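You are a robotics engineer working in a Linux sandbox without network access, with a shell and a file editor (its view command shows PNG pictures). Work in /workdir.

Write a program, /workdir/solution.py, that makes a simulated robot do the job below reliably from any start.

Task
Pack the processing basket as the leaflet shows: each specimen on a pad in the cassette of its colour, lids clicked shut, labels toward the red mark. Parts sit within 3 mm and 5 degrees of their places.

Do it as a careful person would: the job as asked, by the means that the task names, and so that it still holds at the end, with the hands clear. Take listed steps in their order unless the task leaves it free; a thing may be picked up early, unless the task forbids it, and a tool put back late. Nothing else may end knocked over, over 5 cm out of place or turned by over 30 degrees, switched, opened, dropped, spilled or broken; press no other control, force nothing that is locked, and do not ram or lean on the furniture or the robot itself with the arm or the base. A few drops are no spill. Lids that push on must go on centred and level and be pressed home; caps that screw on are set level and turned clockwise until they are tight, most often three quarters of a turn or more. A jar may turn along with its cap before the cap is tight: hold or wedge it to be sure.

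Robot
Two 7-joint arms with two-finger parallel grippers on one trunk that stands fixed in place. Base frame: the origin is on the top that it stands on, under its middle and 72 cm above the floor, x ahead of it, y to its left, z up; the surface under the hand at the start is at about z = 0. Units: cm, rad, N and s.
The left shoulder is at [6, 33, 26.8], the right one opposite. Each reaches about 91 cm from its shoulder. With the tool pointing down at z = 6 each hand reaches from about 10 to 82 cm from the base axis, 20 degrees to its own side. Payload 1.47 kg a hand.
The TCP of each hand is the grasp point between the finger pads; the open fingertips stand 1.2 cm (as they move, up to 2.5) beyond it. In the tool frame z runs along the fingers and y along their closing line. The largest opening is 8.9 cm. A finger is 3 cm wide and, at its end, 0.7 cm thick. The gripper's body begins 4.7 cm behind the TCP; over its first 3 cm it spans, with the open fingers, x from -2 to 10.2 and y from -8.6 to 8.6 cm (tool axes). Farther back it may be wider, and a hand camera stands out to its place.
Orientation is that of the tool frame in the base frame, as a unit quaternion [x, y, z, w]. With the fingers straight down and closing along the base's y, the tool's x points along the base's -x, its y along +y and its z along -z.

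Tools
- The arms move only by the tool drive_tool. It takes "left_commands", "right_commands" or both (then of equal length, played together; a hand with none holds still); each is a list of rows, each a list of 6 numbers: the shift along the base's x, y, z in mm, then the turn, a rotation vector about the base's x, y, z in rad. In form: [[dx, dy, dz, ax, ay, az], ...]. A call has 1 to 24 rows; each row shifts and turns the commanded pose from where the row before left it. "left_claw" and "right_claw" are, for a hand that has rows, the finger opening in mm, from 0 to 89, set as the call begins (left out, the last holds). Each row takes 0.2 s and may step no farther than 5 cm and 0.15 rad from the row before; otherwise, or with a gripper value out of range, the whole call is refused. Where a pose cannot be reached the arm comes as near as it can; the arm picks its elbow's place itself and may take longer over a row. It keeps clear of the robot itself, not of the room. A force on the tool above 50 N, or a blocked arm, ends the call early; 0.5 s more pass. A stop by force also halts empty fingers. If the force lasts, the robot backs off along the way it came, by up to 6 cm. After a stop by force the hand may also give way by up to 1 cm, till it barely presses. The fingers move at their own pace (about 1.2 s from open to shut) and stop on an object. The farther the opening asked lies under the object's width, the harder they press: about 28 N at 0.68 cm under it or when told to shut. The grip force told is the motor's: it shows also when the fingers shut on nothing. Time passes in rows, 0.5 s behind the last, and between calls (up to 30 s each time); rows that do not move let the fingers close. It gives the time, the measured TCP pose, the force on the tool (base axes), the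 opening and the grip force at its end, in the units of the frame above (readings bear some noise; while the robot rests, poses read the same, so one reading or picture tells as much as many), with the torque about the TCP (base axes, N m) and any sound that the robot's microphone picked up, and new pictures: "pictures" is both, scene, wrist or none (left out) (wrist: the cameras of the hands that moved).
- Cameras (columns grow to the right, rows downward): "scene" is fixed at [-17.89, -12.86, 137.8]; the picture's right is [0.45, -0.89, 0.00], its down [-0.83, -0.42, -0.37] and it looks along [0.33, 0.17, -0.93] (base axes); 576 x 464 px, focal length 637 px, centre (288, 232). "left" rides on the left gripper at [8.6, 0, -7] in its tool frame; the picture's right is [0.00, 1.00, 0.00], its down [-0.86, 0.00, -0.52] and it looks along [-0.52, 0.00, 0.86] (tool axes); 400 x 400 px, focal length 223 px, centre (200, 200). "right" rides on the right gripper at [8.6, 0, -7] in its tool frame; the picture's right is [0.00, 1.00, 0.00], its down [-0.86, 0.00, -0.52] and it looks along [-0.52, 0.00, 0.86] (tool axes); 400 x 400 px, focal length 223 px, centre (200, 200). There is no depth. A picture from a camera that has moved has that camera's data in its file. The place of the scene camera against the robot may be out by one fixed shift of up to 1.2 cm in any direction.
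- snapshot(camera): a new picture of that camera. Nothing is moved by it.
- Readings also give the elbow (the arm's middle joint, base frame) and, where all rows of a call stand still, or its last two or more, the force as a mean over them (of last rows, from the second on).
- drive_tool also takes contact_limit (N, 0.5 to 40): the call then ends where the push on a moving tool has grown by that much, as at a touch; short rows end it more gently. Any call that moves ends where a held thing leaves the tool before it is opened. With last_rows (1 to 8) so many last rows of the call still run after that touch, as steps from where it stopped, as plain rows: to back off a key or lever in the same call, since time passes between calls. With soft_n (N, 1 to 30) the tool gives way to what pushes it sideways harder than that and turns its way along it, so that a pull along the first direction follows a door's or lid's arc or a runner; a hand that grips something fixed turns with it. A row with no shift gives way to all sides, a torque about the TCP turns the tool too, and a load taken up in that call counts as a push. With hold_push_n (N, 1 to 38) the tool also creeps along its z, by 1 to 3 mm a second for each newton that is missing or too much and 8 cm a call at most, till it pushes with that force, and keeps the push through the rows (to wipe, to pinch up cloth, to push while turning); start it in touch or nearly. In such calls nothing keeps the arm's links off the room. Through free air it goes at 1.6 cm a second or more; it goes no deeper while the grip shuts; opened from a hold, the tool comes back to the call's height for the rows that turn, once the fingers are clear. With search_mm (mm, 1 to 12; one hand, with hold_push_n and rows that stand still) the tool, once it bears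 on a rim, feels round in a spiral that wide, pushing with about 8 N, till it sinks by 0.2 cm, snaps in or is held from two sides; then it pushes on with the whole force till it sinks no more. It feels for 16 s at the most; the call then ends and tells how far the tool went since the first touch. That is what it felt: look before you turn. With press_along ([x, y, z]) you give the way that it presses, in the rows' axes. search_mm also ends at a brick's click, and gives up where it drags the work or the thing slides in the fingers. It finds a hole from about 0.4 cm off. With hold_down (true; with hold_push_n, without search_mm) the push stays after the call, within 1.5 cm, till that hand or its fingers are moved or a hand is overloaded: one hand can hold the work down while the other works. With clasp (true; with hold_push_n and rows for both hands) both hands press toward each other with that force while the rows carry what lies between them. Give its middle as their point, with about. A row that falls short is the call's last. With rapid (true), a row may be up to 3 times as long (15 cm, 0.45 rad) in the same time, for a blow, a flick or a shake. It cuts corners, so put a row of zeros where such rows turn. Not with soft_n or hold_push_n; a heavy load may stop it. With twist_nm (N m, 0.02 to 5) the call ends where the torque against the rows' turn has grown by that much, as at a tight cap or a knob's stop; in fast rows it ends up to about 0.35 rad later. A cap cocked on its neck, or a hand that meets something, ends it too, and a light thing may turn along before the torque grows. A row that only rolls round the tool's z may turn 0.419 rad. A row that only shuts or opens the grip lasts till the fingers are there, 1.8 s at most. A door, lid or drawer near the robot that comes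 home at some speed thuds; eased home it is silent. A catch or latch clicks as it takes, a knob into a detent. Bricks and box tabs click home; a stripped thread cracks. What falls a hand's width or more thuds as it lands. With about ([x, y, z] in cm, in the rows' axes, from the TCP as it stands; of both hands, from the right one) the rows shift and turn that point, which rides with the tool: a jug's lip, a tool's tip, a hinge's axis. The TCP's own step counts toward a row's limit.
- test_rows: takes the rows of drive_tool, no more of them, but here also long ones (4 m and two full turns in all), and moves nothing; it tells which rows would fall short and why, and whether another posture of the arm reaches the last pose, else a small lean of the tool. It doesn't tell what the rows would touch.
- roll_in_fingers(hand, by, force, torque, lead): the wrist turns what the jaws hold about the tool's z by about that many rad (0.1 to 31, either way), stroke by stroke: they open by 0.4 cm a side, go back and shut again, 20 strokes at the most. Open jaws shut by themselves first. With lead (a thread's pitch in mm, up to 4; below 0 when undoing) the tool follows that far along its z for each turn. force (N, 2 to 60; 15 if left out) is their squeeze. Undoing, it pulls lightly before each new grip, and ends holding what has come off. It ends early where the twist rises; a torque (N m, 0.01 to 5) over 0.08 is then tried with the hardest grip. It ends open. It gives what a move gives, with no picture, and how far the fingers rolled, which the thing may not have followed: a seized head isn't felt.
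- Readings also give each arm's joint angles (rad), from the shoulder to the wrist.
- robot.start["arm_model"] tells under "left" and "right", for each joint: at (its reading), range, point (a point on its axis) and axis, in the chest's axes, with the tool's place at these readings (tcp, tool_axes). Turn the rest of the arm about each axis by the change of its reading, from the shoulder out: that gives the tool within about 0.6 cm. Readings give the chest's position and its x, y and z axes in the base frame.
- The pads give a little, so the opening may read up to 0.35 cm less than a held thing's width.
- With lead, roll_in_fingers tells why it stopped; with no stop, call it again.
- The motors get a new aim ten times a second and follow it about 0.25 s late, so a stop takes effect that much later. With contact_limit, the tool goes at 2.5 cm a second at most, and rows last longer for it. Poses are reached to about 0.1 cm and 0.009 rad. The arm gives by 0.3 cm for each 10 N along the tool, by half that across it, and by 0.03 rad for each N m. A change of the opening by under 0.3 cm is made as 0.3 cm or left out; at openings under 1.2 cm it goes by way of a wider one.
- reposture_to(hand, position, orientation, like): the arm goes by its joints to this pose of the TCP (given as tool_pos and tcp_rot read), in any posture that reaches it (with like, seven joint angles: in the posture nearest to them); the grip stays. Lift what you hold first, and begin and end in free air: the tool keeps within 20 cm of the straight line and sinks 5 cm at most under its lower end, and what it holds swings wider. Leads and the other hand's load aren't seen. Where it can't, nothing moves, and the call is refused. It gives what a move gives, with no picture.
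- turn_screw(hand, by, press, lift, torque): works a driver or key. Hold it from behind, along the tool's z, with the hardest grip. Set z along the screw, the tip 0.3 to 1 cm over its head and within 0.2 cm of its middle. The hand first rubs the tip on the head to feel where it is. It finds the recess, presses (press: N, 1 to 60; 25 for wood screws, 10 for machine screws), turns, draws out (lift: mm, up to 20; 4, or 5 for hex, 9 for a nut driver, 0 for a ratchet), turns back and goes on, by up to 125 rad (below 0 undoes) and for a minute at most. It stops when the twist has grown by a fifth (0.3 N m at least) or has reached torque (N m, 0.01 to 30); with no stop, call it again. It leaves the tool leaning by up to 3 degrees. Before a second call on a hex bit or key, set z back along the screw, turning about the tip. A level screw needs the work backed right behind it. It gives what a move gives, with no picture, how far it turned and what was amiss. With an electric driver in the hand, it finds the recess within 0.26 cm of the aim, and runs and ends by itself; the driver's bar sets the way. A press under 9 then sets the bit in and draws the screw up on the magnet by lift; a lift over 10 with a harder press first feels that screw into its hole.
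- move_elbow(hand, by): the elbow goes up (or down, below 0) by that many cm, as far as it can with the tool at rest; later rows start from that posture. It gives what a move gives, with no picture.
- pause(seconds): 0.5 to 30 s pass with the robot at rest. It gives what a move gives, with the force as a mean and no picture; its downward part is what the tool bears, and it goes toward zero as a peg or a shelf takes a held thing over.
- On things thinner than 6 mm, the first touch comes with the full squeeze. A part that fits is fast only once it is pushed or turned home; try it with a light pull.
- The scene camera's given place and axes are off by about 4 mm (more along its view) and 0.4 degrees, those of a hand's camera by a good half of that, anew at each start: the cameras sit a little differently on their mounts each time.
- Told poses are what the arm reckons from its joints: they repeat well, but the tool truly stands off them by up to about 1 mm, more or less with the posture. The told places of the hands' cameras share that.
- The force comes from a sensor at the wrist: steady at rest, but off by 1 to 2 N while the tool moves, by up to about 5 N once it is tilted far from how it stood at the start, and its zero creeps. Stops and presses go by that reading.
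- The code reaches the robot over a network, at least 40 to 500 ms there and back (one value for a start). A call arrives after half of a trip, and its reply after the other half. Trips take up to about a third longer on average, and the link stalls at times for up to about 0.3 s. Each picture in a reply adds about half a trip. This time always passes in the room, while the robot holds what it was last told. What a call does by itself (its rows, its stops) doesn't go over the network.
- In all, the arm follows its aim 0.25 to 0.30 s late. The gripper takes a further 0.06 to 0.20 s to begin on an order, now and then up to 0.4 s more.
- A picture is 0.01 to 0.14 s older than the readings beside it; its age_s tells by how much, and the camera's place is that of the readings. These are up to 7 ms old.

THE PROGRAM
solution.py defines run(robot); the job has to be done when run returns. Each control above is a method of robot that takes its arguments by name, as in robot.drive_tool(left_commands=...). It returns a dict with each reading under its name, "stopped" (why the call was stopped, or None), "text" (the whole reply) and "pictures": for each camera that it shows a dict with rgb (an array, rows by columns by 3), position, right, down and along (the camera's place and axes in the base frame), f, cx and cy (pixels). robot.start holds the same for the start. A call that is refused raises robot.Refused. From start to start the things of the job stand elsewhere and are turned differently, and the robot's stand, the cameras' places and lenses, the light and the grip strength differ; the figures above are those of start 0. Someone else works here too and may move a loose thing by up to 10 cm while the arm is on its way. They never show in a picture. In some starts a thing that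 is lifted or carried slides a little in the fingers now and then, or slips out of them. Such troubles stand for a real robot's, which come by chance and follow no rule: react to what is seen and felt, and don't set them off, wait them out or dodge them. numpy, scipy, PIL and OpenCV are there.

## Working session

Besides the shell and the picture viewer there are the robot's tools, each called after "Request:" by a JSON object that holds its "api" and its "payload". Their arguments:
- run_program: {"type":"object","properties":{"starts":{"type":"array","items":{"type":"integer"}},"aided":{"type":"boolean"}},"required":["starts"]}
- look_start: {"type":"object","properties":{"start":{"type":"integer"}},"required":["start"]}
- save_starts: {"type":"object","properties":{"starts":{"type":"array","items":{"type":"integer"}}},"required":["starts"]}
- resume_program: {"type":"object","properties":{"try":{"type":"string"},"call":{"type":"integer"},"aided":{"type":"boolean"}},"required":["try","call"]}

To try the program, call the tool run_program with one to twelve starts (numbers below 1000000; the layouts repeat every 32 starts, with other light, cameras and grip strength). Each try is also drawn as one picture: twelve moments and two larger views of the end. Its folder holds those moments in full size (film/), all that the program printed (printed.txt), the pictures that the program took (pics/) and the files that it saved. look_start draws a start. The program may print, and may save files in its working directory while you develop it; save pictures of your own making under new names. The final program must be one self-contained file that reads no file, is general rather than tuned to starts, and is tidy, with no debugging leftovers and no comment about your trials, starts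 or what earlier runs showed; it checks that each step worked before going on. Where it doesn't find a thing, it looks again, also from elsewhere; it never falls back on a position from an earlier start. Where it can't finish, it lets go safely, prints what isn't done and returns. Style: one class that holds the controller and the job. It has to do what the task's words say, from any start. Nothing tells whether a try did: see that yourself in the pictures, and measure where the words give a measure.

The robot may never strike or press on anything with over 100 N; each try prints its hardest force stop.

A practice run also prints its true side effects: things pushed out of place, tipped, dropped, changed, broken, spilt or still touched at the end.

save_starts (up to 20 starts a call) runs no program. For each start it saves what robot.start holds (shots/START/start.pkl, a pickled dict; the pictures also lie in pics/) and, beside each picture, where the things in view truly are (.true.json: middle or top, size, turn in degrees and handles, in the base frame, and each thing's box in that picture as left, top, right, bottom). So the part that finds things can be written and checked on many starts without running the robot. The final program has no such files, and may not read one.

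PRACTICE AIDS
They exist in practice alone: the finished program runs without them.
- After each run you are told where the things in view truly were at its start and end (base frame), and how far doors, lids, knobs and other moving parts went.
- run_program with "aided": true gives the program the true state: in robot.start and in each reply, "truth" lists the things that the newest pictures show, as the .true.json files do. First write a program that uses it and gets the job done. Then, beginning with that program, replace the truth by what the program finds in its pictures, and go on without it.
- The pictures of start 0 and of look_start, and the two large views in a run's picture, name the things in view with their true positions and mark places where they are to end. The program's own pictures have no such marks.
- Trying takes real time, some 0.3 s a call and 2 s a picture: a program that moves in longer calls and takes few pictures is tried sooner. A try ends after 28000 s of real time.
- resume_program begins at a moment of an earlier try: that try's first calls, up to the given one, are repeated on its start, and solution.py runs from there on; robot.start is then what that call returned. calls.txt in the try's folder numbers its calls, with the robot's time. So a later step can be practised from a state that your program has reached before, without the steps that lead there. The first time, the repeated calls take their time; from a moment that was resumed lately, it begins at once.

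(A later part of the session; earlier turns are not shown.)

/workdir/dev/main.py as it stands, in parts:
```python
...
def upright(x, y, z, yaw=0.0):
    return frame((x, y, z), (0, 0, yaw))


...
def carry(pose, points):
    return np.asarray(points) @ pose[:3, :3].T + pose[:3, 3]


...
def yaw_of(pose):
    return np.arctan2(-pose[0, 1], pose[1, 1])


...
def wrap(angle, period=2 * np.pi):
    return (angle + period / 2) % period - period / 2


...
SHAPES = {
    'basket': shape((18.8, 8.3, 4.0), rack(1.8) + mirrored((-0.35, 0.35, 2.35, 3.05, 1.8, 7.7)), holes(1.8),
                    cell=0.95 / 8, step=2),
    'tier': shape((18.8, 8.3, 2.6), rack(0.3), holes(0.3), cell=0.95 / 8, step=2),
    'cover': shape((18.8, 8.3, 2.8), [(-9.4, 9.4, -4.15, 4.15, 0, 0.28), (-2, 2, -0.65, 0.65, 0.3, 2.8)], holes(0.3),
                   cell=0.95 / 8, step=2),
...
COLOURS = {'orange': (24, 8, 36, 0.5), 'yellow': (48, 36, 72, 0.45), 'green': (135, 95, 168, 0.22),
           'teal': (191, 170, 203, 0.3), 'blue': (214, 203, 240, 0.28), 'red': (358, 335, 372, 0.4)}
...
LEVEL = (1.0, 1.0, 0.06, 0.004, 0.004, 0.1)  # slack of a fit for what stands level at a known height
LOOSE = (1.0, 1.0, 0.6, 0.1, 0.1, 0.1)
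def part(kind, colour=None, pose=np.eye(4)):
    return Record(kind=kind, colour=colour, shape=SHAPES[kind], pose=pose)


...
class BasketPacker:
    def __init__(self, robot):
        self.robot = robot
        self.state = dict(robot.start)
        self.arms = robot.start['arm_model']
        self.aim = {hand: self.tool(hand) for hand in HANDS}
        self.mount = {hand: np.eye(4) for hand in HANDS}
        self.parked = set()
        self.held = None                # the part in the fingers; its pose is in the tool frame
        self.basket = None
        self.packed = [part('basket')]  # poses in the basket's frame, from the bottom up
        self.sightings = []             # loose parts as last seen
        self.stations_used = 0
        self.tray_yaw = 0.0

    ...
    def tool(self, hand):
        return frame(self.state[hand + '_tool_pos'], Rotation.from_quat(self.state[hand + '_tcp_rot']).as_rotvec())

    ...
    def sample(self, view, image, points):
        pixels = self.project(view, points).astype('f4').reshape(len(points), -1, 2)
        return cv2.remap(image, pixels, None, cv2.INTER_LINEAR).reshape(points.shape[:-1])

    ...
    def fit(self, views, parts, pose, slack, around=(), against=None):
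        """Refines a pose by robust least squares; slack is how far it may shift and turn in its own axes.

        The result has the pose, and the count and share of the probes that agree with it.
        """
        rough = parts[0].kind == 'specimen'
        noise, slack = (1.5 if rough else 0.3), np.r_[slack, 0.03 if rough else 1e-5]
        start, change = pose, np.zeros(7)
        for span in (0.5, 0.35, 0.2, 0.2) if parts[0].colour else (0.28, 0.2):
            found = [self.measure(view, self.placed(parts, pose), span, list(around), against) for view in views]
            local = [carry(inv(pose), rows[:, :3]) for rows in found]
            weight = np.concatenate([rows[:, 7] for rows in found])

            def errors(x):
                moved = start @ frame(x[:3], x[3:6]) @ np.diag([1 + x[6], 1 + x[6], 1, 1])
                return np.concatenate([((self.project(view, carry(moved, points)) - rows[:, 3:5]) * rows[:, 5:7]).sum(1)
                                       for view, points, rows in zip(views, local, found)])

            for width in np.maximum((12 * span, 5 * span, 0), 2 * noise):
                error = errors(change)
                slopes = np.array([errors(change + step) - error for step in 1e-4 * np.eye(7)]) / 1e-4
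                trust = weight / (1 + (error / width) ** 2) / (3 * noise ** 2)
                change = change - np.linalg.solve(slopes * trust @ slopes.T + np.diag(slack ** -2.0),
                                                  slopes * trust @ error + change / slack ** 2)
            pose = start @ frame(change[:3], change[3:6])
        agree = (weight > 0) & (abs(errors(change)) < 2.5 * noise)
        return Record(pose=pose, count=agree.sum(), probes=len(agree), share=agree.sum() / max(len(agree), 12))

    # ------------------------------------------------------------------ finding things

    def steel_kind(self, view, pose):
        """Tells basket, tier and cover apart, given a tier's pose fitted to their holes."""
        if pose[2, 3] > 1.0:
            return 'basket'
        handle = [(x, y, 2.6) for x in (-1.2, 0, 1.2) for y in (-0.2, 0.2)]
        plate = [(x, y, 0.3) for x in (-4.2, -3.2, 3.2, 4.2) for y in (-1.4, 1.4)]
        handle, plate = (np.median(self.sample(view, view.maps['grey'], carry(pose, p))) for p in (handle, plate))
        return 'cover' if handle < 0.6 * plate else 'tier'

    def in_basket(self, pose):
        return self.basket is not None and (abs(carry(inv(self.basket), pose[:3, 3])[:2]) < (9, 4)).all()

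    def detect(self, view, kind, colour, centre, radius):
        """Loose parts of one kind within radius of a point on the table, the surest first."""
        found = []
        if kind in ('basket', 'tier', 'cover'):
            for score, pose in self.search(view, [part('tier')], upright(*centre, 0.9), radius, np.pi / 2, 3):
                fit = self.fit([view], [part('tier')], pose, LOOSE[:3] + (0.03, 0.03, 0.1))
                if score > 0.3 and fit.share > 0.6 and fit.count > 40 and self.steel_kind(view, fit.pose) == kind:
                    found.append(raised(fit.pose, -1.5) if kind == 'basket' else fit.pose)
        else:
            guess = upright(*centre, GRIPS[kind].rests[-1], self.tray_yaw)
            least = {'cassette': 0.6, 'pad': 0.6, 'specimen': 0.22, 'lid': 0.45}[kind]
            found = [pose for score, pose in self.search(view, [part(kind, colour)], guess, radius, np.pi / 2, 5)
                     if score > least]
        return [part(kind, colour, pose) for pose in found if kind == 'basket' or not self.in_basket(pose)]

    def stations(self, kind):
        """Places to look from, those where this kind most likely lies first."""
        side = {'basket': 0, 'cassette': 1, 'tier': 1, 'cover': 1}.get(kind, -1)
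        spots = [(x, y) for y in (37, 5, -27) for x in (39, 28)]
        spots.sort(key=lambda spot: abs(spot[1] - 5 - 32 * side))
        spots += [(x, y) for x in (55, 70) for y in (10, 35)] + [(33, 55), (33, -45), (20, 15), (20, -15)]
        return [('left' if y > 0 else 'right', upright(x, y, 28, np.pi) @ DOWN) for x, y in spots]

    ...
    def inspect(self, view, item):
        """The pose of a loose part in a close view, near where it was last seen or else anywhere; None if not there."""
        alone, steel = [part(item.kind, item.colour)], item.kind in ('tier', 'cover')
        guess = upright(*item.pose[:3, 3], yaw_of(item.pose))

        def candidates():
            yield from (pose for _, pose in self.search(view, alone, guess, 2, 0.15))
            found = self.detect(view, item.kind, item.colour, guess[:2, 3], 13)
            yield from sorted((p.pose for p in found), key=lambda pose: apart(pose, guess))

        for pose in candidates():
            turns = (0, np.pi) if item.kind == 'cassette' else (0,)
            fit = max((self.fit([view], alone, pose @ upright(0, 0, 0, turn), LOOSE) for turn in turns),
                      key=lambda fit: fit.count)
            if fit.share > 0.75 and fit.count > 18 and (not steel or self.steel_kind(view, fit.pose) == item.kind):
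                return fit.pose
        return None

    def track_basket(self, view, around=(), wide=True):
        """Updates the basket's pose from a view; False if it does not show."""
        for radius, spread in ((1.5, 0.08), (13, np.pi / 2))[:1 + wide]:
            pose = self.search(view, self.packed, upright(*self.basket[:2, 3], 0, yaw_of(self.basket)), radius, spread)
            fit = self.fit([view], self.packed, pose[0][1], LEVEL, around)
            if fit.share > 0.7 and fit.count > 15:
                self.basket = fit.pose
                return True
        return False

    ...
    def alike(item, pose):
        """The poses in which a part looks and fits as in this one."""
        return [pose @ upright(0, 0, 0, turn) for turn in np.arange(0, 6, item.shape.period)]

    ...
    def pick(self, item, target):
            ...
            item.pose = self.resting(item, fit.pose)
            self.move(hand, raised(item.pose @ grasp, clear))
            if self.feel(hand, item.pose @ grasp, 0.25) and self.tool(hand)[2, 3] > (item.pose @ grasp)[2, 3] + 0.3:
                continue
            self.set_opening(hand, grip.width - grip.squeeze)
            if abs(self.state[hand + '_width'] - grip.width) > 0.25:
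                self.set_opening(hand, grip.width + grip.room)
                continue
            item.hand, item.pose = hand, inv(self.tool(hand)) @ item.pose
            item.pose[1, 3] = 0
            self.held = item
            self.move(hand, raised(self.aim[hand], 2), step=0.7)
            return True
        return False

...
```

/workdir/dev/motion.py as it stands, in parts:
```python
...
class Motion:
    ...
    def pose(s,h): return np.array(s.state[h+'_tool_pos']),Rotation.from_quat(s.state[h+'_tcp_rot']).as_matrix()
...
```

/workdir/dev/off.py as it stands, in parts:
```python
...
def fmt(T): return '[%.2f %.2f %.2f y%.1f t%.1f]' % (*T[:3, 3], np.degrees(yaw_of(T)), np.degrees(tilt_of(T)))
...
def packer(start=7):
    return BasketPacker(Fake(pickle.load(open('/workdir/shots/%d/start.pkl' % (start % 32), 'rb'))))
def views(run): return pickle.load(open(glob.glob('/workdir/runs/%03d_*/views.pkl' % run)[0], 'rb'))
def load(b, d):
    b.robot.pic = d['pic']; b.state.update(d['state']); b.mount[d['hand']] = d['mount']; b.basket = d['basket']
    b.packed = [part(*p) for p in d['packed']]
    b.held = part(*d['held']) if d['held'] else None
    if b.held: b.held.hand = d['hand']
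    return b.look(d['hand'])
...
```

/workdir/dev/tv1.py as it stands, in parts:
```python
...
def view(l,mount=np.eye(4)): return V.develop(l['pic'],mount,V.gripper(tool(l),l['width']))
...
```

```bash
cd /workdir; python3 - <<'EOF'
import re
s=open('dev/main.py').read()
s=s.replace('''        return Record(pose=pose, count=agree.sum(), probes=len(agree), share=agree.sum() / max(len(agree), 12))
''','''        return Record(pose=pose, count=agree.sum(), probes=len(agree), share=agree.sum() / max(len(agree), 12))

    def lock(self, view, parts, pose, slack, around=()):
        """A fit that has not slipped by a row of holes or slots: it moves on while a neighbouring one is better."""
        best = self.fit([view], parts, pose, slack, around)
        pitch = 0.4 if parts[0].kind == 'lid' else 0.95
        for _ in range(4 if parts[0].colour is None and best.share > 0.4 else 0):
            fits = [self.fit([view], parts, best.pose @ upright(x * pitch, y * pitch, 0), slack, around)
                    for x, y in ((1, 0), (-1, 0), (0, 1), (0, -1))]
            rival = max(fits, key=lambda fit: 3 * fit.count - 2 * fit.probes)
            if 3 * (rival.count - best.count) <= 2 * (rival.probes - best.probes):
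                break
            best = rival
        return best
''')
s=s.replace("fit = self.fit([view], [part('tier')], pose, LOOSE[:3] + (0.03, 0.03, 0.1))","fit = self.lock(view, [part('tier')], pose, LOOSE[:3] + (0.03, 0.03, 0.1))")
s=s.replace("fit = max((self.fit([view], alone, pose @ upright(0, 0, 0, turn), LOOSE) for turn in turns),","fit = max((self.lock(view, alone, pose @ upright(0, 0, 0, turn), LOOSE) for turn in turns),")
s=s.replace("fit = self.fit([view], self.packed, pose[0][1], LEVEL, around)","fit = self.lock(view, self.packed, pose[0][1], LEVEL, around)")
s=s.replace("        spots += [(x, y) for x in (55, 70) for y in (10, 35)] + [(33, 55), (33, -45), (20, 15), (20, -15)]\n","        spots += [(33, 52), (33, -45), (20, 15), (20, -15)]\n")
s=s.replace("        self.stations_used = 0\n","")
s=s.replace("""            item.hand, item.pose = hand, inv(self.tool(hand)) @ item.pose
""","""            if item.kind == 'pad':
                self.tray_yaw = wrap(yaw_of(item.pose) + np.pi / 2, np.pi) - np.pi / 2
            item.hand, item.pose = hand, inv(self.tool(hand)) @ item.pose
""")
open('dev/main.py','w').write(s)
EOF
cat > /tmp/t1.py <<'EOF'
import sys; sys.path.insert(0,'/workdir/dev')
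from off import *
b=packer(); V=views(10)
v=load(b,V[0])
r=b.detect(v,'basket',None,carry(v.tool,(-2,0,0))[:2],30); print([fmt(p.pose) for p in r])
for i in range(1,20):
    if V[i]['basket'] is None: continue
    v=load(b,V[i]); t=time.process_time(); ok=b.track_basket(v); f=b.fit([v],b.packed,b.basket,LEVEL); print(i,ok,fmt(b.basket),f.count,f.probes,round(time.process_time()-t,2))
EOF
python3 /tmp/t1.py
```

```text
['[23.59 6.33 -0.38 y75.9 t0.9]']
1 True [23.77 6.62 0.01 y75.3 t0.2] 203 203 0.11
2 True [23.66 6.73 -0.01 y75.4 t0.2] 210 210 0.11
3 True [23.56 6.61 -0.02 y75.3 t0.1] 205 205 0.11
4 True [23.68 6.50 -0.01 y75.3 t0.0] 207 207 0.11
5 True [23.51 6.64 -0.43 y-104.3 t0.0] 219 219 0.18
6 True [23.51 6.44 -0.34 y-104.2 t0.1] 210 210 0.11
7 True [23.68 6.45 -0.38 y-104.3 t0.2] 218 218 0.18
8 True [23.48 6.62 -0.39 y-104.3 t0.0] 218 218 0.11
9 True [23.51 6.43 -0.34 y-104.2 t0.1] 208 208 0.11
10 True [23.65 6.46 -0.38 y-104.3 t0.1] 203 203 0.18
11 True [23.67 6.61 -0.35 y-104.2 t0.0] 209 209 0.11
12 True [23.50 6.63 -0.42 y-104.2 t0.0] 218 218 0.18
13 True [23.52 6.44 -0.35 y-104.3 t0.1] 210 210 0.11
14 True [23.66 6.45 -0.40 y-104.3 t0.2] 218 218 0.18
15 True [23.48 6.64 -0.38 y-104.3 t0.1] 218 218 0.12
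16 True [23.52 6.44 -0.35 y-104.2 t0.1] 208 208 0.11
17 True [23.69 6.43 -0.37 y-104.2 t0.1] 203 203 0.17
18 True [23.66 6.63 -0.37 y-104.3 t0.1] 210 210 0.11
19 True [23.59 6.38 -0.27 y-104.4 t0.0] 222 222 0.19
```

```bash
cd /workdir; python3 - <<'EOF'
s=open('dev/main.py').read()
s=s.replace('''            if fit.share > 0.75 and fit.count > 18 and (not steel or self.steel_kind(view, fit.pose) == item.kind):
                return fit.pose
''','''            if fit.share > 0.75 and fit.count > 18 and self.is_kind(view, item.kind, fit.pose):
                return fit.pose
''')
s=s.replace("alone, steel = [part(item.kind, item.colour)], item.kind in ('tier', 'cover')\n","alone = [part(item.kind, item.colour)]\n")
old=s[s.index("    def steel_kind(self"):s.index("    def in_basket")]
new='''    def is_kind(self, view, kind, pose):
        """Tells a lid from a cassette, and basket, tier and cover from each other: their marks are alike."""
        def mean(name, points):
            return self.sample(view, view.maps[name], carry(pose, points)).mean()

        if kind == 'lid':
            return sum(mean(colour, SHAPES['lid'].marks[:, :3]) for colour in COLOURS) < 0.3
        if kind in ('tier', 'cover'):
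            handle = mean('grey', [(x, y, 2.6) for x in (-1.2, 0, 1.2) for y in (-0.2, 0.2)])
            plate = mean('grey', [(x, y, 0.3) for x in (-4.2, -3.2, 3.2, 4.2) for y in (-1.4, 1.4)])
            return pose[2, 3] < 1 and (handle < 0.6 * plate) == (kind == 'cover')
        return kind != 'basket' or pose[2, 3] > 1

'''
s=s.replace(old,new)
s=s.replace("fit.count > 40 and self.steel_kind(view, fit.pose) == kind:","fit.count > 40 and self.is_kind(view, kind, fit.pose):")
s=s.replace("                     if score > least]","                     if score > least and self.is_kind(view, kind, pose)]")
open('dev/main.py','w').write(s)
EOF
cat dev/main.py dev/debug.py > solution.py
```

```text
(no output)
```

Request:
{"api": "run_program", "payload": {"starts": [7,10], "aided": true}}

```text
start 7: the program ran to its end; ended at 321 s after 221 calls; force stops 0; side effects: cs slice0 is still touched; picture: runs/011_start7/film.png
truly, at the start (base frame, cm): processing basket middle [23.6, 6.6, 3.9], turned -105.0 degrees; upper tier middle [42.7, 33.2, 1.7], turned -90.0 degrees; large cassette middle [32.2, 47.7, 1.3], turned -90.0 degrees; biopsy pad middle [20.9, -11.1, 1.3], turned -90.0 degrees; inked specimen middle [28.8, -27.0, 1.3], turned -90.0 degrees; large cassette middle [22.0, 28.2, 1.3], turned -90.0 degrees; biopsy pad middle [21.0, -19.1, 1.3], turned -90.0 degrees; inked specimen middle [28.7, -11.0, 1.3], turned -90.0 degrees; large cassette middle [21.9, 47.2, 1.3], turned -90.0 degrees; biopsy pad middle [21.0, -27.1, 1.3], turned -90.0 degrees; inked specimen middle [28.8, -35.0, 1.3], turned -90.0 degrees; large cassette middle [21.9, 37.7, 1.3], turned -90.0 degrees; biopsy pad middle [21.0, -35.1, 1.3], turned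 -90.0 degrees; inked specimen middle [28.8, -19.0, 1.3], turned -90.0 degrees; basket cover middle [32.4, 33.2, 1.8], turned -90.0 degrees; cassette lid middle [37.0, -11.0, 1.4], turned -90.0 degrees
truly, at the end (base frame, cm): processing basket middle [23.6, 6.6, 3.9], turned -105.0 degrees; upper tier middle [42.7, 33.2, 1.7], turned -90.0 degrees; large cassette middle [24.5, 10.6, 2.7], turned -105.0 degrees; biopsy pad middle [23.1, 2.5, 2.3], turned -105.0 degrees; inked specimen middle [25.1, 10.3, 4.8], turned -98.0 degrees; large cassette middle [22.5, 2.7, 2.7], turned -104.0 degrees; biopsy pad middle [25.2, 10.4, 2.3], turned -105.0 degrees; inked specimen middle [28.7, -11.0, 1.3], turned -90.0 degrees; large cassette middle [21.9, 47.2, 1.3], turned -90.0 degrees; biopsy pad middle [21.0, -27.1, 1.3], turned -90.0 degrees; inked specimen middle [28.8, -35.0, 1.3], turned -90.0 degrees; large cassette middle [21.9, 37.7, 1.3], turned -90.0 degrees; biopsy pad middle [21.0, -35.1, 1.3], turned -90.0 degrees; inked specimen middle [28.8, -19.0, 1.3], turned -90.0 degrees; basket cover middle [32.4, 33.2, 1.8], turned -90.0 degrees; cassette lid middle [37.1, -19.0, 1.4], turned -90.0 degrees
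0.5  0.6]   
  v46 hold [0.15 -0.00 2.75 y-90.2 t0.8] err [ 0.08  0.01 -0.02] yaw -6.9 tilt 1 (20/20)
  v46 basket True [23.64 6.67 0.00 y-104.5 t0.0] err [ 0.04  0.07 -0.05] yaw 0.5 tilt 0 (35/41)
solution.py:438: RuntimeWarning: invalid value encountered in divide
  return weights / (weights @ chroma(colour))
Traceback (most recent call last):
  File "solution.py", line 1021, in run
    try: d.run()
         ~~~~~^^
  File "solution.py", line 946, in run
    self.pack_tier(*TIERS[0])
    ~~~~~~~~~~~~~~^^^^^^^^^^^
  File "solution.py", line 938, in pack_tier
    self.install('specimen', cassette.colour, cassette.pose @ upright(0, CAVITY_Y, 0.67))
    ~~~~~~~~~~~~^^^^^^^^^^^^^^^^^^^^^^^^^^^^^^^^^^^^^^^^^^^^^^^^^^^^^^^^^^^^^^^^^^^^^^^^^
  File "solution.py", line 1018, in install
    print('== %s %s #%d t=%s real=%d' % (kind, colour, s.robot.n, s.state['t'], time.time() - s.t0)); return super().install(kind, colour, target)
                                                                                                             ~~~~~~~~~~~~~~~^^^^^^^^^^^^^^^^^^^^^^
  File "solution.py", line 917, in install
    if not self.lower(item, goal):
           ~~~~~~~~~~^^^^^^^^^^^^
  File "solution.py", line 1013, in lower
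    r = super().lower(item, goal); print('  lower', r, (s.tool(item.hand) - s.release_pose(item, s.basket @ goal))[:3, 3]); return r
  File "solution.py", line 859, in lower
    self.measure_hold(self.look(hand), cassette and cassette.colour)
    ~~~~~~~~~~~~~~~~~^^^^^^^^^^^^^^^^^^^^^^^^^^^^^^^^^^^^^^^^^^^^^^^
  File "solution.py", line 1011, in measure_hold
    r = super().measure_hold(view, *a); print('  v%d hold' % view.n, fmt(s.held.pose), s.true(r.kind, r.pose), s.lastfit); return r
  File "solution.py", line 781, in measure_hold
    best = self.fit([view], alone, expected, slack, against=against)
  File "solution.py", line 1003, in fit
    r = super().fit(views, *a, **k); s.lastfit = '(%d/%d)' % (r.count, r.probes)
  File "solution.py", line 512, in fit
    found = [self.measure(view, self.placed(parts, pose), span, list(around), against) for view in views]
             ~~~~~~~~~~~~^^^^^^^^^^^^^^^^^^^^^^^^^^^^^^^^^^^^^^^^^^^^^^^^^^^^^^^^^^^^^
  File "solution.py", line 496, in measure
    points, across, along = self.outline(view, p)
                            ~~~~~~~~~~~~^^^^^^^^^
  File "solution.py", line 446, in outline
    count = int(norm(b - a) / 0.42)
ValueError: cannot convert float NaN to integer

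calls 221 views 48 real 685

start 10: the program ran to its end; ended at 229 s after 310 calls; force stops 0; side effects: cs pad2 is still touched; picture: runs/011_start10/film.png
truly, at the start (base frame, cm): processing basket middle [29.3, 0.5, 3.9], turned 133.0 degrees; upper tier middle [43.6, 23.3, 1.7], turned -91.0 degrees; large cassette middle [33.4, 38.0, 1.3], turned -91.0 degrees; biopsy pad middle [21.2, -18.1, 1.3], turned -90.0 degrees; inked specimen middle [29.0, -34.1, 1.3], turned -90.0 degrees; large cassette middle [22.9, 18.7, 1.3], turned -91.0 degrees; biopsy pad middle [21.2, -26.1, 1.3], turned -90.0 degrees; inked specimen middle [29.0, -18.1, 1.3], turned -90.0 degrees; large cassette middle [23.1, 37.7, 1.3], turned -91.0 degrees; biopsy pad middle [21.2, -34.1, 1.3], turned -90.0 degrees; inked specimen middle [28.9, -42.1, 1.3], turned -90.0 degrees; large cassette middle [23.0, 28.2, 1.3], turned -91.0 degrees; biopsy pad middle [21.1, -42.1, 1.3], turned -90.0 degrees; inked specimen middle [29.0, -26.1, 1.3], turned -90.0 degrees; basket cover middle [33.3, 23.5, 1.8], turned -91.0 degrees; cassette lid middle [37.3, -18.1, 1.4], turned -90.0 degrees
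truly, at the end (base frame, cm): processing basket middle [29.3, 0.5, 3.9], turned 133.0 degrees; upper tier middle [43.6, 23.3, 1.7], turned -91.0 degrees; large cassette middle [32.1, -2.5, 2.7], turned 133.0 degrees; biopsy pad middle [21.2, -18.1, 1.3], turned -90.0 degrees; inked specimen middle [29.0, -34.1, 1.3], turned -90.0 degrees; large cassette middle [26.5, 3.4, 2.7], turned 133.0 degrees; biopsy pad middle [21.2, -26.1, 1.3], turned -90.0 degrees; inked specimen middle [29.0, -18.1, 1.3], turned -90.0 degrees; large cassette middle [23.1, 37.7, 1.3], turned -91.0 degrees; biopsy pad middle [31.7, -37.0, 27.6], turned -99.0 degrees; inked specimen middle [28.9, -42.1, 1.3], turned -90.0 degrees; large cassette middle [23.0, 28.2, 1.3], turned -91.0 degrees; biopsy pad middle [31.6, -3.0, 2.3], turned -46.0 degrees; inked specimen middle [29.0, -26.1, 1.3], turned -90.0 degrees; basket cover middle [33.3, 23.5, 1.8], turned -91.0 degrees; cassette lid middle [37.3, -18.1, 1.4], turned -90.0 degrees
g moved
SETBACK #280 the place of the pad is out of reach
  #281 test right hand would fall short: row 3, 4, 5, 6 (row 3: joint 1 at its end (1 is at the shoulder); short by 3.4 cm and 0.087 rad; another posture of the a
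  #284 REFUSED reposture_to it found no way there; nothing moved
  #285 repos right t 220.3 [27.96, -34.54, 13.01] F [-0.1, -0.3, 0.1] w 4.4 17.0 q [ 0.4 -0.2 -0.4  2.5  3.  -0.8 -3. ]   
  #286 test right hand would fall short: row 3, 4, 5, 6 (row 3: joint 1 at its end (1 is at the shoulder); short by 3.4 cm and 0.087 rad; another posture of the a
  #287 REFUSED reposture_to it found no way there; nothing moved
  #288 test right hand would fall short: row 3, 4, 5, 6 (row 3: joint 1 at its end (1 is at the shoulder); short by 4.6 cm and 0.105 rad; another posture of the a
  #291 REFUSED reposture_to it found no way there; nothing moved
  #292 repos right t 222.4 [27.96, -34.54, 13.01] F [0.0, 0.0, -0.1] w 4.4 16.9 q [ 0.4 -0.2 -0.4  2.5  3.  -0.8 -3. ]   
  #293 test right hand would fall short: row 3, 4, 5, 6 (row 3: joint 1 at its end (1 is at the shoulder); short by 4.6 cm and 0.105 rad; another posture of the a
  #294 REFUSED reposture_to it found no way there; nothing moved
  #295 test right hand would fall short: row 4, 5, 6, 7 (row 4: joint 1 at its end (1 is at the shoulder); short by 8.9 cm and 0.506 rad; another posture of the a
  #298 REFUSED reposture_to it found no way there; nothing moved
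  #299 repos right t 224.4 [27.96, -34.54, 13.01] F [0.0, -0.2, 0.3] w 4.4 17.1 q [ 0.4 -0.2 -0.4  2.5  3.  -0.8 -3. ]   
  #300 test right hand would fall short: row 4, 5, 6, 7 (row 4: joint 1 at its end (1 is at the shoulder); short by 8.9 cm and 0.506 rad; another posture of the a
  #301 REFUSED reposture_to it found no way there; nothing moved
  #302 test right hand would fall short: row 4, 5, 6, 7 (row 4: joint 1 at its end (1 is at the shoulder); short by 7.4 cm and 0.436 rad; another posture of the a
  #305 REFUSED reposture_to it found no way there; nothing moved
  #306 repos right t 226.5 [27.96, -34.54, 13.01] F [0.0, -0.3, 0.2] w 4.4 17.0 q [ 0.4 -0.2 -0.4  2.5  3.  -0.8 -3. ]   
  #307 test right hand would fall short: row 4, 5, 6, 7 (row 4: joint 1 at its end (1 is at the shoulder); short by 7.4 cm and 0.436 rad; another posture of the a
  #308 REFUSED reposture_to it found no way there; nothing moved
SETBACK #308 the place of the pad is out of reach
Not finished: the place of the pad is out of reach
calls 310 views 31 real 557
```

```bash
cd /workdir; cut -c1-260 runs/011_start7/printed.txt | head -130
```

```text
  v0 detect basket None 30 ['[23.60 6.33 -0.33 y75.6 t0.6]']
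  v1 basket True [23.76 6.63 0.01 y75.3 t0.2] err [ 0.16  0.02 -0.04] yaw 0.3 tilt 0 (176/206)
  v2 basket True [23.66 6.72 0.00 y75.3 t0.3] err [ 0.06  0.11 -0.05] yaw 0.3 tilt 0 (178/207)
  v3 basket True [23.59 6.61 -0.04 y75.3 t0.1] err [-0.01  0.01 -0.09] yaw 0.3 tilt 0 (173/204)
  v4 basket True [23.70 6.53 -0.01 y75.3 t0.0] err [ 0.1  -0.06 -0.06] yaw 0.3 tilt 0 (179/205)
  mount right True [ 0.04  0.01 -0.  ] [-0.42  2.32  1.29] [23.68 6.62 0.00 y75.3 t0.0] err [ 0.08  0.02 -0.05] yaw 0.3 tilt 0
  v5 basket True [23.50 6.64 -0.42 y-104.3 t0.1] err [-0.09  0.04 -0.47] yaw 0.7 tilt 0 (198/218)
  v6 basket True [23.52 6.44 -0.34 y-104.3 t0.1] err [-0.08 -0.15 -0.39] yaw 0.7 tilt 0 (182/208)
  v7 basket True [23.67 6.45 -0.39 y-104.3 t0.1] err [ 0.08 -0.15 -0.44] yaw 0.7 tilt 0 (172/203)
  v8 basket True [23.68 6.64 -0.36 y-104.3 t0.0] err [ 0.08  0.04 -0.41] yaw 0.7 tilt 0 (185/210)
  mount left True [-0.06  0.33 -0.29] [ 1.66 -0.48 -0.11] [23.59 6.54 0.00 y-104.3 t0.0] err [-0.01 -0.06 -0.05] yaw 0.7 tilt 0
== cassette yellow #38 t=65.2 real=118
  v9 detect cassette yellow 30 ['[32.52 47.65 0.40 y-84.0 t0.0]']
  v10 inspect [32.27 47.69 0.55 y-89.5 t0.6] err [ 0.08 -0.    0.1 ] yaw 0.5 tilt 0 (35/50)
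  v11 both [32.29 47.74 0.60 y-89.4 t0.6] err [0.1  0.03 0.15] yaw 0.6 tilt 0 (100/100)
  #50 drive left t 82.3 [32.34, 47.76, 3.31] F [-0.1, 0.0, 0.2] w 5.21 25.4 q [ 0.6 -0.3 -1.3  2.8 -0.6  0.5 -0.1]   
  v12 hold [0.03 -0.00 3.30 y-90.1 t3.1] err [ 0.05 -0.08  0.1 ] yaw 0.6 tilt 4 (40/40)
  v12 basket True [23.62 6.55 0.01 y-104.3 t0.1] err [ 0.02 -0.05 -0.04] yaw 0.7 tilt 0 (181/210)
  v13 hold [0.03 -0.02 3.31 y-90.1 t3.2] err [0.1  0.   0.11] yaw 0.6 tilt 1 (50/50)
  #61 drive left t 100.2 [24.8, 10.45, 5.26] F [0.7, -0.1, 0.8] w 5.21 25.5 q [ 1.1 -0.2 -0.2  2.8 -0.   0.5  0.6]  stopped in row 18 (left hand): the force on the tool changed by as much as was asked; the commanded pose now l 
  lower True [ 0.02 -0.01  0.15]
  v14 basket True [23.62 6.57 0.02 y-104.3 t0.1] err [ 0.03 -0.03 -0.03] yaw 0.7 tilt 0 (111/127)
  v14 seat [0.05 0.29 0.07 y-0.2 t0.5] err [ 0.31 -0.07  0.03] yaw 0.5 tilt 0 (38/60)
SETBACK #66 the cassette does not sit in its place
  v15 inspect [24.54 10.49 1.91 y-104.5 t1.4] err [-0.04  0.    0.05] yaw 0.5 tilt 0 (30/50)
  v16 both [24.51 10.51 1.76 y-104.5 t1.2] err [-0.07  0.01 -0.09] yaw 0.5 tilt 0 (100/100)
  #74 drive left t 115.8 [24.49, 10.55, 4.72] F [0.5, -0.1, -0.1] w 5.21 25.2 q [ 1.  -0.2 -0.2  2.9 -0.1  0.5  0.7]   
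  v17 hold [0.21 -0.01 2.81 y-90.1 t0.3] err [0.   0.   0.12] yaw 0.5 tilt 0 (50/50)
  v17 basket True [23.62 6.58 0.01 y-104.2 t0.1] err [ 0.03 -0.02 -0.04] yaw 0.8 tilt 0 (184/211)
  v18 hold [0.21 -0.00 2.83 y-90.0 t0.6] err [ 0.06 -0.02  0.05] yaw 0.7 tilt 0 (50/50)
  #85 drive left t 131.8 [24.43, 10.6, 4.95] F [1.3, -0.3, -0.9] w 5.21 25.3 q [ 1.  -0.2 -0.1  2.9 -0.1  0.5  0.7]  stopped in row 17 (left hand): the force on the tool changed by as much as was asked; the commanded pose now l 
  lower False [ 0.02 -0.01  0.32]
SETBACK #85 the cassette did not go into its place
  v19 hold [0.22 -0.02 2.81 y-90.0 t0.2] err [ 0.01 -0.06  0.09] yaw 0.8 tilt 1 (50/50)
  v19 basket True [23.57 6.58 0.01 y-104.1 t0.1] err [-0.02 -0.02 -0.04] yaw 0.9 tilt 0 (184/211)
  v20 hold [0.16 -0.02 2.82 y-90.1 t0.5] err [ 0.07 -0.01  0.14] yaw 0.9 tilt 0 (50/50)
  #93 drive left t 144.1 [24.39, 10.55, 4.72] F [0.1, -0.1, 0.9] w 5.21 25.2 q [ 1.  -0.2 -0.1  2.9 -0.   0.5  0.7]  stopped in row 19 (left hand): the force on the tool changed by as much as was asked; the commanded pose now l 
  lower True [-0.02 -0.04  0.09]
  v21 basket True [23.55 6.55 0.01 y-104.1 t0.1] err [-0.04 -0.04 -0.04] yaw 0.9 tilt 0 (112/129)
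  v21 seat [0.04 -0.07 0.17 y-0.1 t1.1] err [-0.01  0.01  0.12] yaw 0.8 tilt 0 (60/60)
== cassette green #98 t=149.2 real=309
  v22 detect cassette green 30 ['[22.34 28.08 0.40 y84.0 t0.0]']
  #102 test left hand would fall short: row 3 (row 3: joint 2, 4 at its end (1 is at the shoulder); short by 1.9 cm and 0.0 rad; another posture of the arm reache
  #105 repos left t 160.9 [27.03, 26.65, 13.01] F [0.0, 0.0, -0.1] w 5.88 0.1 q [-0.2 -0.2  0.4  2.5 -3.  -0.8  3. ]   
  v23 inspect [21.91 28.05 0.56 y-89.5 t0.2] err [-0.08 -0.15  0.11] yaw 0.5 tilt 0 (50/50)
  v24 inspect [21.94 28.05 0.57 y-89.5 t0.6] err [-0.05 -0.15  0.12] yaw 0.5 tilt 0 (33/50)
  v25 both [21.89 28.07 0.42 y-89.5 t0.5] err [-0.1  -0.13 -0.03] yaw 0.5 tilt 0 (100/100)
  #116 drive left t 173.1 [21.92, 28.07, 3.29] F [0.2, -0.6, 0.3] w 5.21 25.1 q [-0.9 -0.2  1.1  2.8 -2.8 -0.4  3. ]   
  #120 REFUSED reposture_to it found no way there; nothing moved
  #121 REFUSED reposture_to it found no way there; nothing moved
  #122 repos left t 179.9 [27.0, 26.46, 12.98] F [-0.2, -0.2, 0.1] w 5.21 25.0 q [-0.1 -0.2  0.4  2.5 -3.  -0.8  3. ]   
  v26 hold [0.01 -0.03 2.72 y-90.2 t0.8] err [-0.09 -0.04  0.25] yaw 0.2 tilt 0 (50/50)
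  v26 basket True [23.44 6.57 0.12 y-104.1 t0.1] err [-0.16 -0.02  0.07] yaw 0.9 tilt 0 (139/177)
  v27 hold [0.03 -0.03 2.73 y-90.2 t0.7] err [-0.   -0.08  0.16] yaw 0.2 tilt 0 (50/50)
  #132 drive left t 200.3 [22.36, 2.57, 6.3] F [0.9, -0.5, 0.1] w 5.21 25.7 q [-1.3 -0.5  2.2  2.2 -2.6 -0.8 -2.9]  stopped in row 9 (left hand): the force on the tool changed by as much as was asked; the commanded pose now li 
  lower False [-0.01 -0.01  1.65]
SETBACK #132 the cassette did not go into its place
  v28 hold [0.04 0.00 2.72 y-90.1 t0.7] err [-0.01 -0.04  0.18] yaw 0.1 tilt 0 (50/50)
  v28 basket True [23.43 6.55 0.09 y-104.1 t0.0] err [-0.17 -0.04  0.04] yaw 0.9 tilt 0 (138/176)
  v29 hold [0.01 -0.03 2.75 y-90.1 t0.8] err [ 0.03 -0.07  0.16] yaw 0.1 tilt 1 (50/50)
  #141 drive left t 213.5 [22.37, 2.5, 4.81] F [0.1, 0.1, 0.7] w 5.21 24.8 q [-1.3 -0.5  2.2  2.2 -2.5 -0.7 -2.9]  stopped in row 18 (left hand): the force on the tool changed by as much as was asked; the commanded pose now l 
  lower True [-0.   -0.06  0.17]
  v30 basket True [23.42 6.57 0.10 y-104.1 t0.2] err [-0.18 -0.01  0.05] yaw 0.9 tilt 0 (74/100)
  v30 seat [0.03 -0.06 0.11 y0.1 t1.0] err [-0.13 -0.01  0.18] yaw 0.0 tilt 0 (60/60)
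== pad teal #146 t=218.8 real=457
  #147 repos left t 223.8 [27.78, 36.22, 12.97] F [0.4, 0.0, 0.0] w 5.88 0.0 q [-0.1 -0.8  0.   3.   0.   1.   0. ]   
  v31 detect pad teal 30 ['[21.13 -19.05 1.10 y-84.0 t0.0]', '[20.99 -11.06 1.10 y84.0 t0.0]', '[20.97 -27.11 1.10 y-84.0 t0.0]', '[21.09 -35.00 1.10 y84.0 t0.0]']
  v32 inspect [20.97 -19.03 1.02 y-89.7 t0.9] err [-0.04  0.07 -0.08] yaw 0.3 tilt 0 (44/44)
  v33 both [20.97 -19.05 1.01 y-89.6 t0.5] err [-0.04  0.05 -0.09] yaw 0.4 tilt 0 (88/88)
  #161 drive right t 240.8 [21.02, -18.94, 3.64] F [0.0, -0.4, 0.4] w 4.41 18.2 q [-2.2  0.5  2.8  3.2 -0.4  0.5  1. ]   
  v34 hold [-0.07 -0.04 2.63 y-90.0 t0.3] err [ 0.04  0.01 -0.09] yaw -0.2 tilt 0 (29/29)
  v34 basket True [23.64 6.68 0.05 y-104.5 t0.2] err [ 0.03  0.07 -0.  ] yaw 0.5 tilt 0 (97/153)
  v35 hold [-0.02 -0.03 2.59 y-90.0 t0.2] err [ 0.03  0.   -0.04] yaw 0.0 tilt 0 (29/29)
  #172 drive right t 256.6 [25.3, 10.46, 5.93] F [0.0, 0.1, 0.9] w 4.41 18.5 q [-1.4 -0.3  2.6  2.2  0.3  0.7  1.2]  stopped in row 9 (right hand): the force on the tool changed by as much as was asked; the commanded pose now l 
  lower True [0.07 0.05 0.04]
  v36 basket True [23.63 6.65 0.04 y-104.6 t0.2] err [ 0.03  0.04 -0.01] yaw 0.4 tilt 0 (59/95)
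  v36 seat [-0.01 0.14 0.13 y0.0 t0.1] err [0.16 0.01 0.15] yaw 0.3 tilt 0 (33/34)
== pad teal #177 t=262.5 real=553
  v37 inspect [20.93 -11.02 1.04 y90.4 t0.7] err [ 0.03  0.08 -0.06] yaw 0.4 tilt 0 (44/44)
  v38 both [20.94 -11.02 1.05 y90.3 t0.2] err [ 0.04  0.08 -0.05] yaw 0.3 tilt 0 (88/88)
  #186 drive right t 275.1 [20.97, -11.07, 3.65] F [0.0, -0.3, 0.7] w 4.41 17.0 q [-1.5  0.3  2.3  3.  -0.5  0.5  1.3]   
  v39 hold [-0.00 -0.02 2.62 y89.9 t0.4] err [ 0.08  0.06 -0.02] yaw -0.2 tilt 0 (28/28)
  v39 basket True [23.62 6.69 0.05 y-104.5 t0.0] err [ 0.02  0.09 -0.  ] yaw 0.5 tilt 0 (66/101)
  v40 hold [-0.04 -0.02 2.64 y89.8 t1.3] err [ 0.06  0.01 -0.05] yaw -0.2 tilt 1 (28/28)
  #195 drive right t 287.5 [23.17, 2.57, 5.95] F [-0.2, -0.5, 0.7] w 4.41 16.7 q [-1.3 -0.1  2.4  2.5  0.1  0.6  1.3]  stopped in row 9 (right hand): the force on the tool changed by as much as was asked; the commanded pose now l 
  lower True [0.04 0.04 0.06]
  v41 basket True [23.64 6.68 0.05 y-104.5 t0.1] err [0.04 0.07 0.  ] yaw 0.5 tilt 0 (36/41)
  v41 seat [0.03 -0.02 0.01 y-0.4 t0.1] err [0.1  0.05 0.02] yaw 0.2 tilt 0 (34/34)
== specimen yellow #200 t=292.6 real=623
  v42 detect specimen yellow 30 []
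  v43 detect specimen yellow 30 ['[28.92 -26.91 0.90 y-89.7 t0.0]']
  v44 inspect [28.77 -26.98 0.91 y-89.6 t0.2] err [-0.03  0.03 -0.04] yaw 0.4 tilt 0 (26/26)
  v45 both [28.71 -27.02 0.73 y-89.8 t3.1] err [-0.09  0.   -0.22] yaw 0.2 tilt 0 (52/52)
  #214 drive right t 311.1 [28.63, -27.09, 3.54] F [-0.4, -0.2, 0.5] w 3.81 10.8 q [-2.4  0.4  2.5  3.1 -0.6  0.5  0.6]   
  v46 hold [0.15 -0.00 2.75 y-90.2 t0.8] err [ 0.08  0.01 -0.02] yaw -6.9 tilt 1 (20/20)
  v46 basket True [23.64 6.67 0.00 y-104.5 t0.0] err [ 0.04  0.07 -0.05] yaw 0.5 tilt 0 (35/41)
solution.py:438: RuntimeWarning: invalid value encountered in divide
  return weights / (weights @ chroma(colour))
Traceback (most recent call last):
  File "solution.py", line 1021, in run
    try: d.run()
         ~~~~~^^
  File "solution.py", line 946, in run
    self.pack_tier(*TIERS[0])
    ~~~~~~~~~~~~~~^^^^^^^^^^^
  File "solution.py", line 938, in pack_tier
    self.install('specimen', cassette.colour, cassette.pose @ upright(0, CAVITY_Y, 0.67))
    ~~~~~~~~~~~~^^^^^^^^^^^^^^^^^^^^^^^^^^^^^^^^^^^^^^^^^^^^^^^^^^^^^^^^^^^^^^^^^^^^^^^^^
  File "solution.py", line 1018, in install
    print('== %s %s #%d t=%s real=%d' % (kind, colour, s.robot.n, s.state['t'], time.time() - s.t0)); return super().install(kind, colour, target)
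                                                                                                             ~~~~~~~~~~~~~~~^^^^^^^^^^^^^^^^^^^^^^
  File "solution.py", line 917, in install
    if not self.lower(item, goal):
           ~~~~~~~~~~^^^^^^^^^^^^
  File "solution.py", line 1013, in lower
    r = super().lower(item, goal); print('  lower', r, (s.tool(item.hand) - s.release_pose(item, s.basket @ goal))[:3, 3]); return r
  File "solution.py", line 859, in lower
    self.measure_hold(self.look(hand), cassette and cassette.colour)
    ~~~~~~~~~~~~~~~~~^^^^^^^^^^^^^^^^^^^^^^^^^^^^^^^^^^^^^^^^^^^^^^^
  File "solution.py", line 1011, in measure_hold
    r = super().measure_hold(view, *a); print('  v%d hold' % view.n, fmt(s.held.pose), s.true(r.kind, r.pose), s.lastfit); return r
  File "solution.py", line 781, in measure_hold
    best = self.fit([view], alone, expected, slack, against=against)
  File "solution.py", line 1003, in fit
    r = super().fit(views, *a, **k); s.lastfit = '(%d/%d)' % (r.count, r.probes)
  File "solution.py", line 512, in fit
    found = [self.measure(view, self.placed(parts, pose), span, list(around), against) for view in views]
             ~~~~~~~~~~~~^^^^^^^^^^^^^^^^^^^^^^^^^^^^^^^^^^^^^^^^^^^^^^^^^^^^^^^^^^^^^
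  File "solution.py", line 496, in measure
    points, across, along = self.outline(view, p)
```

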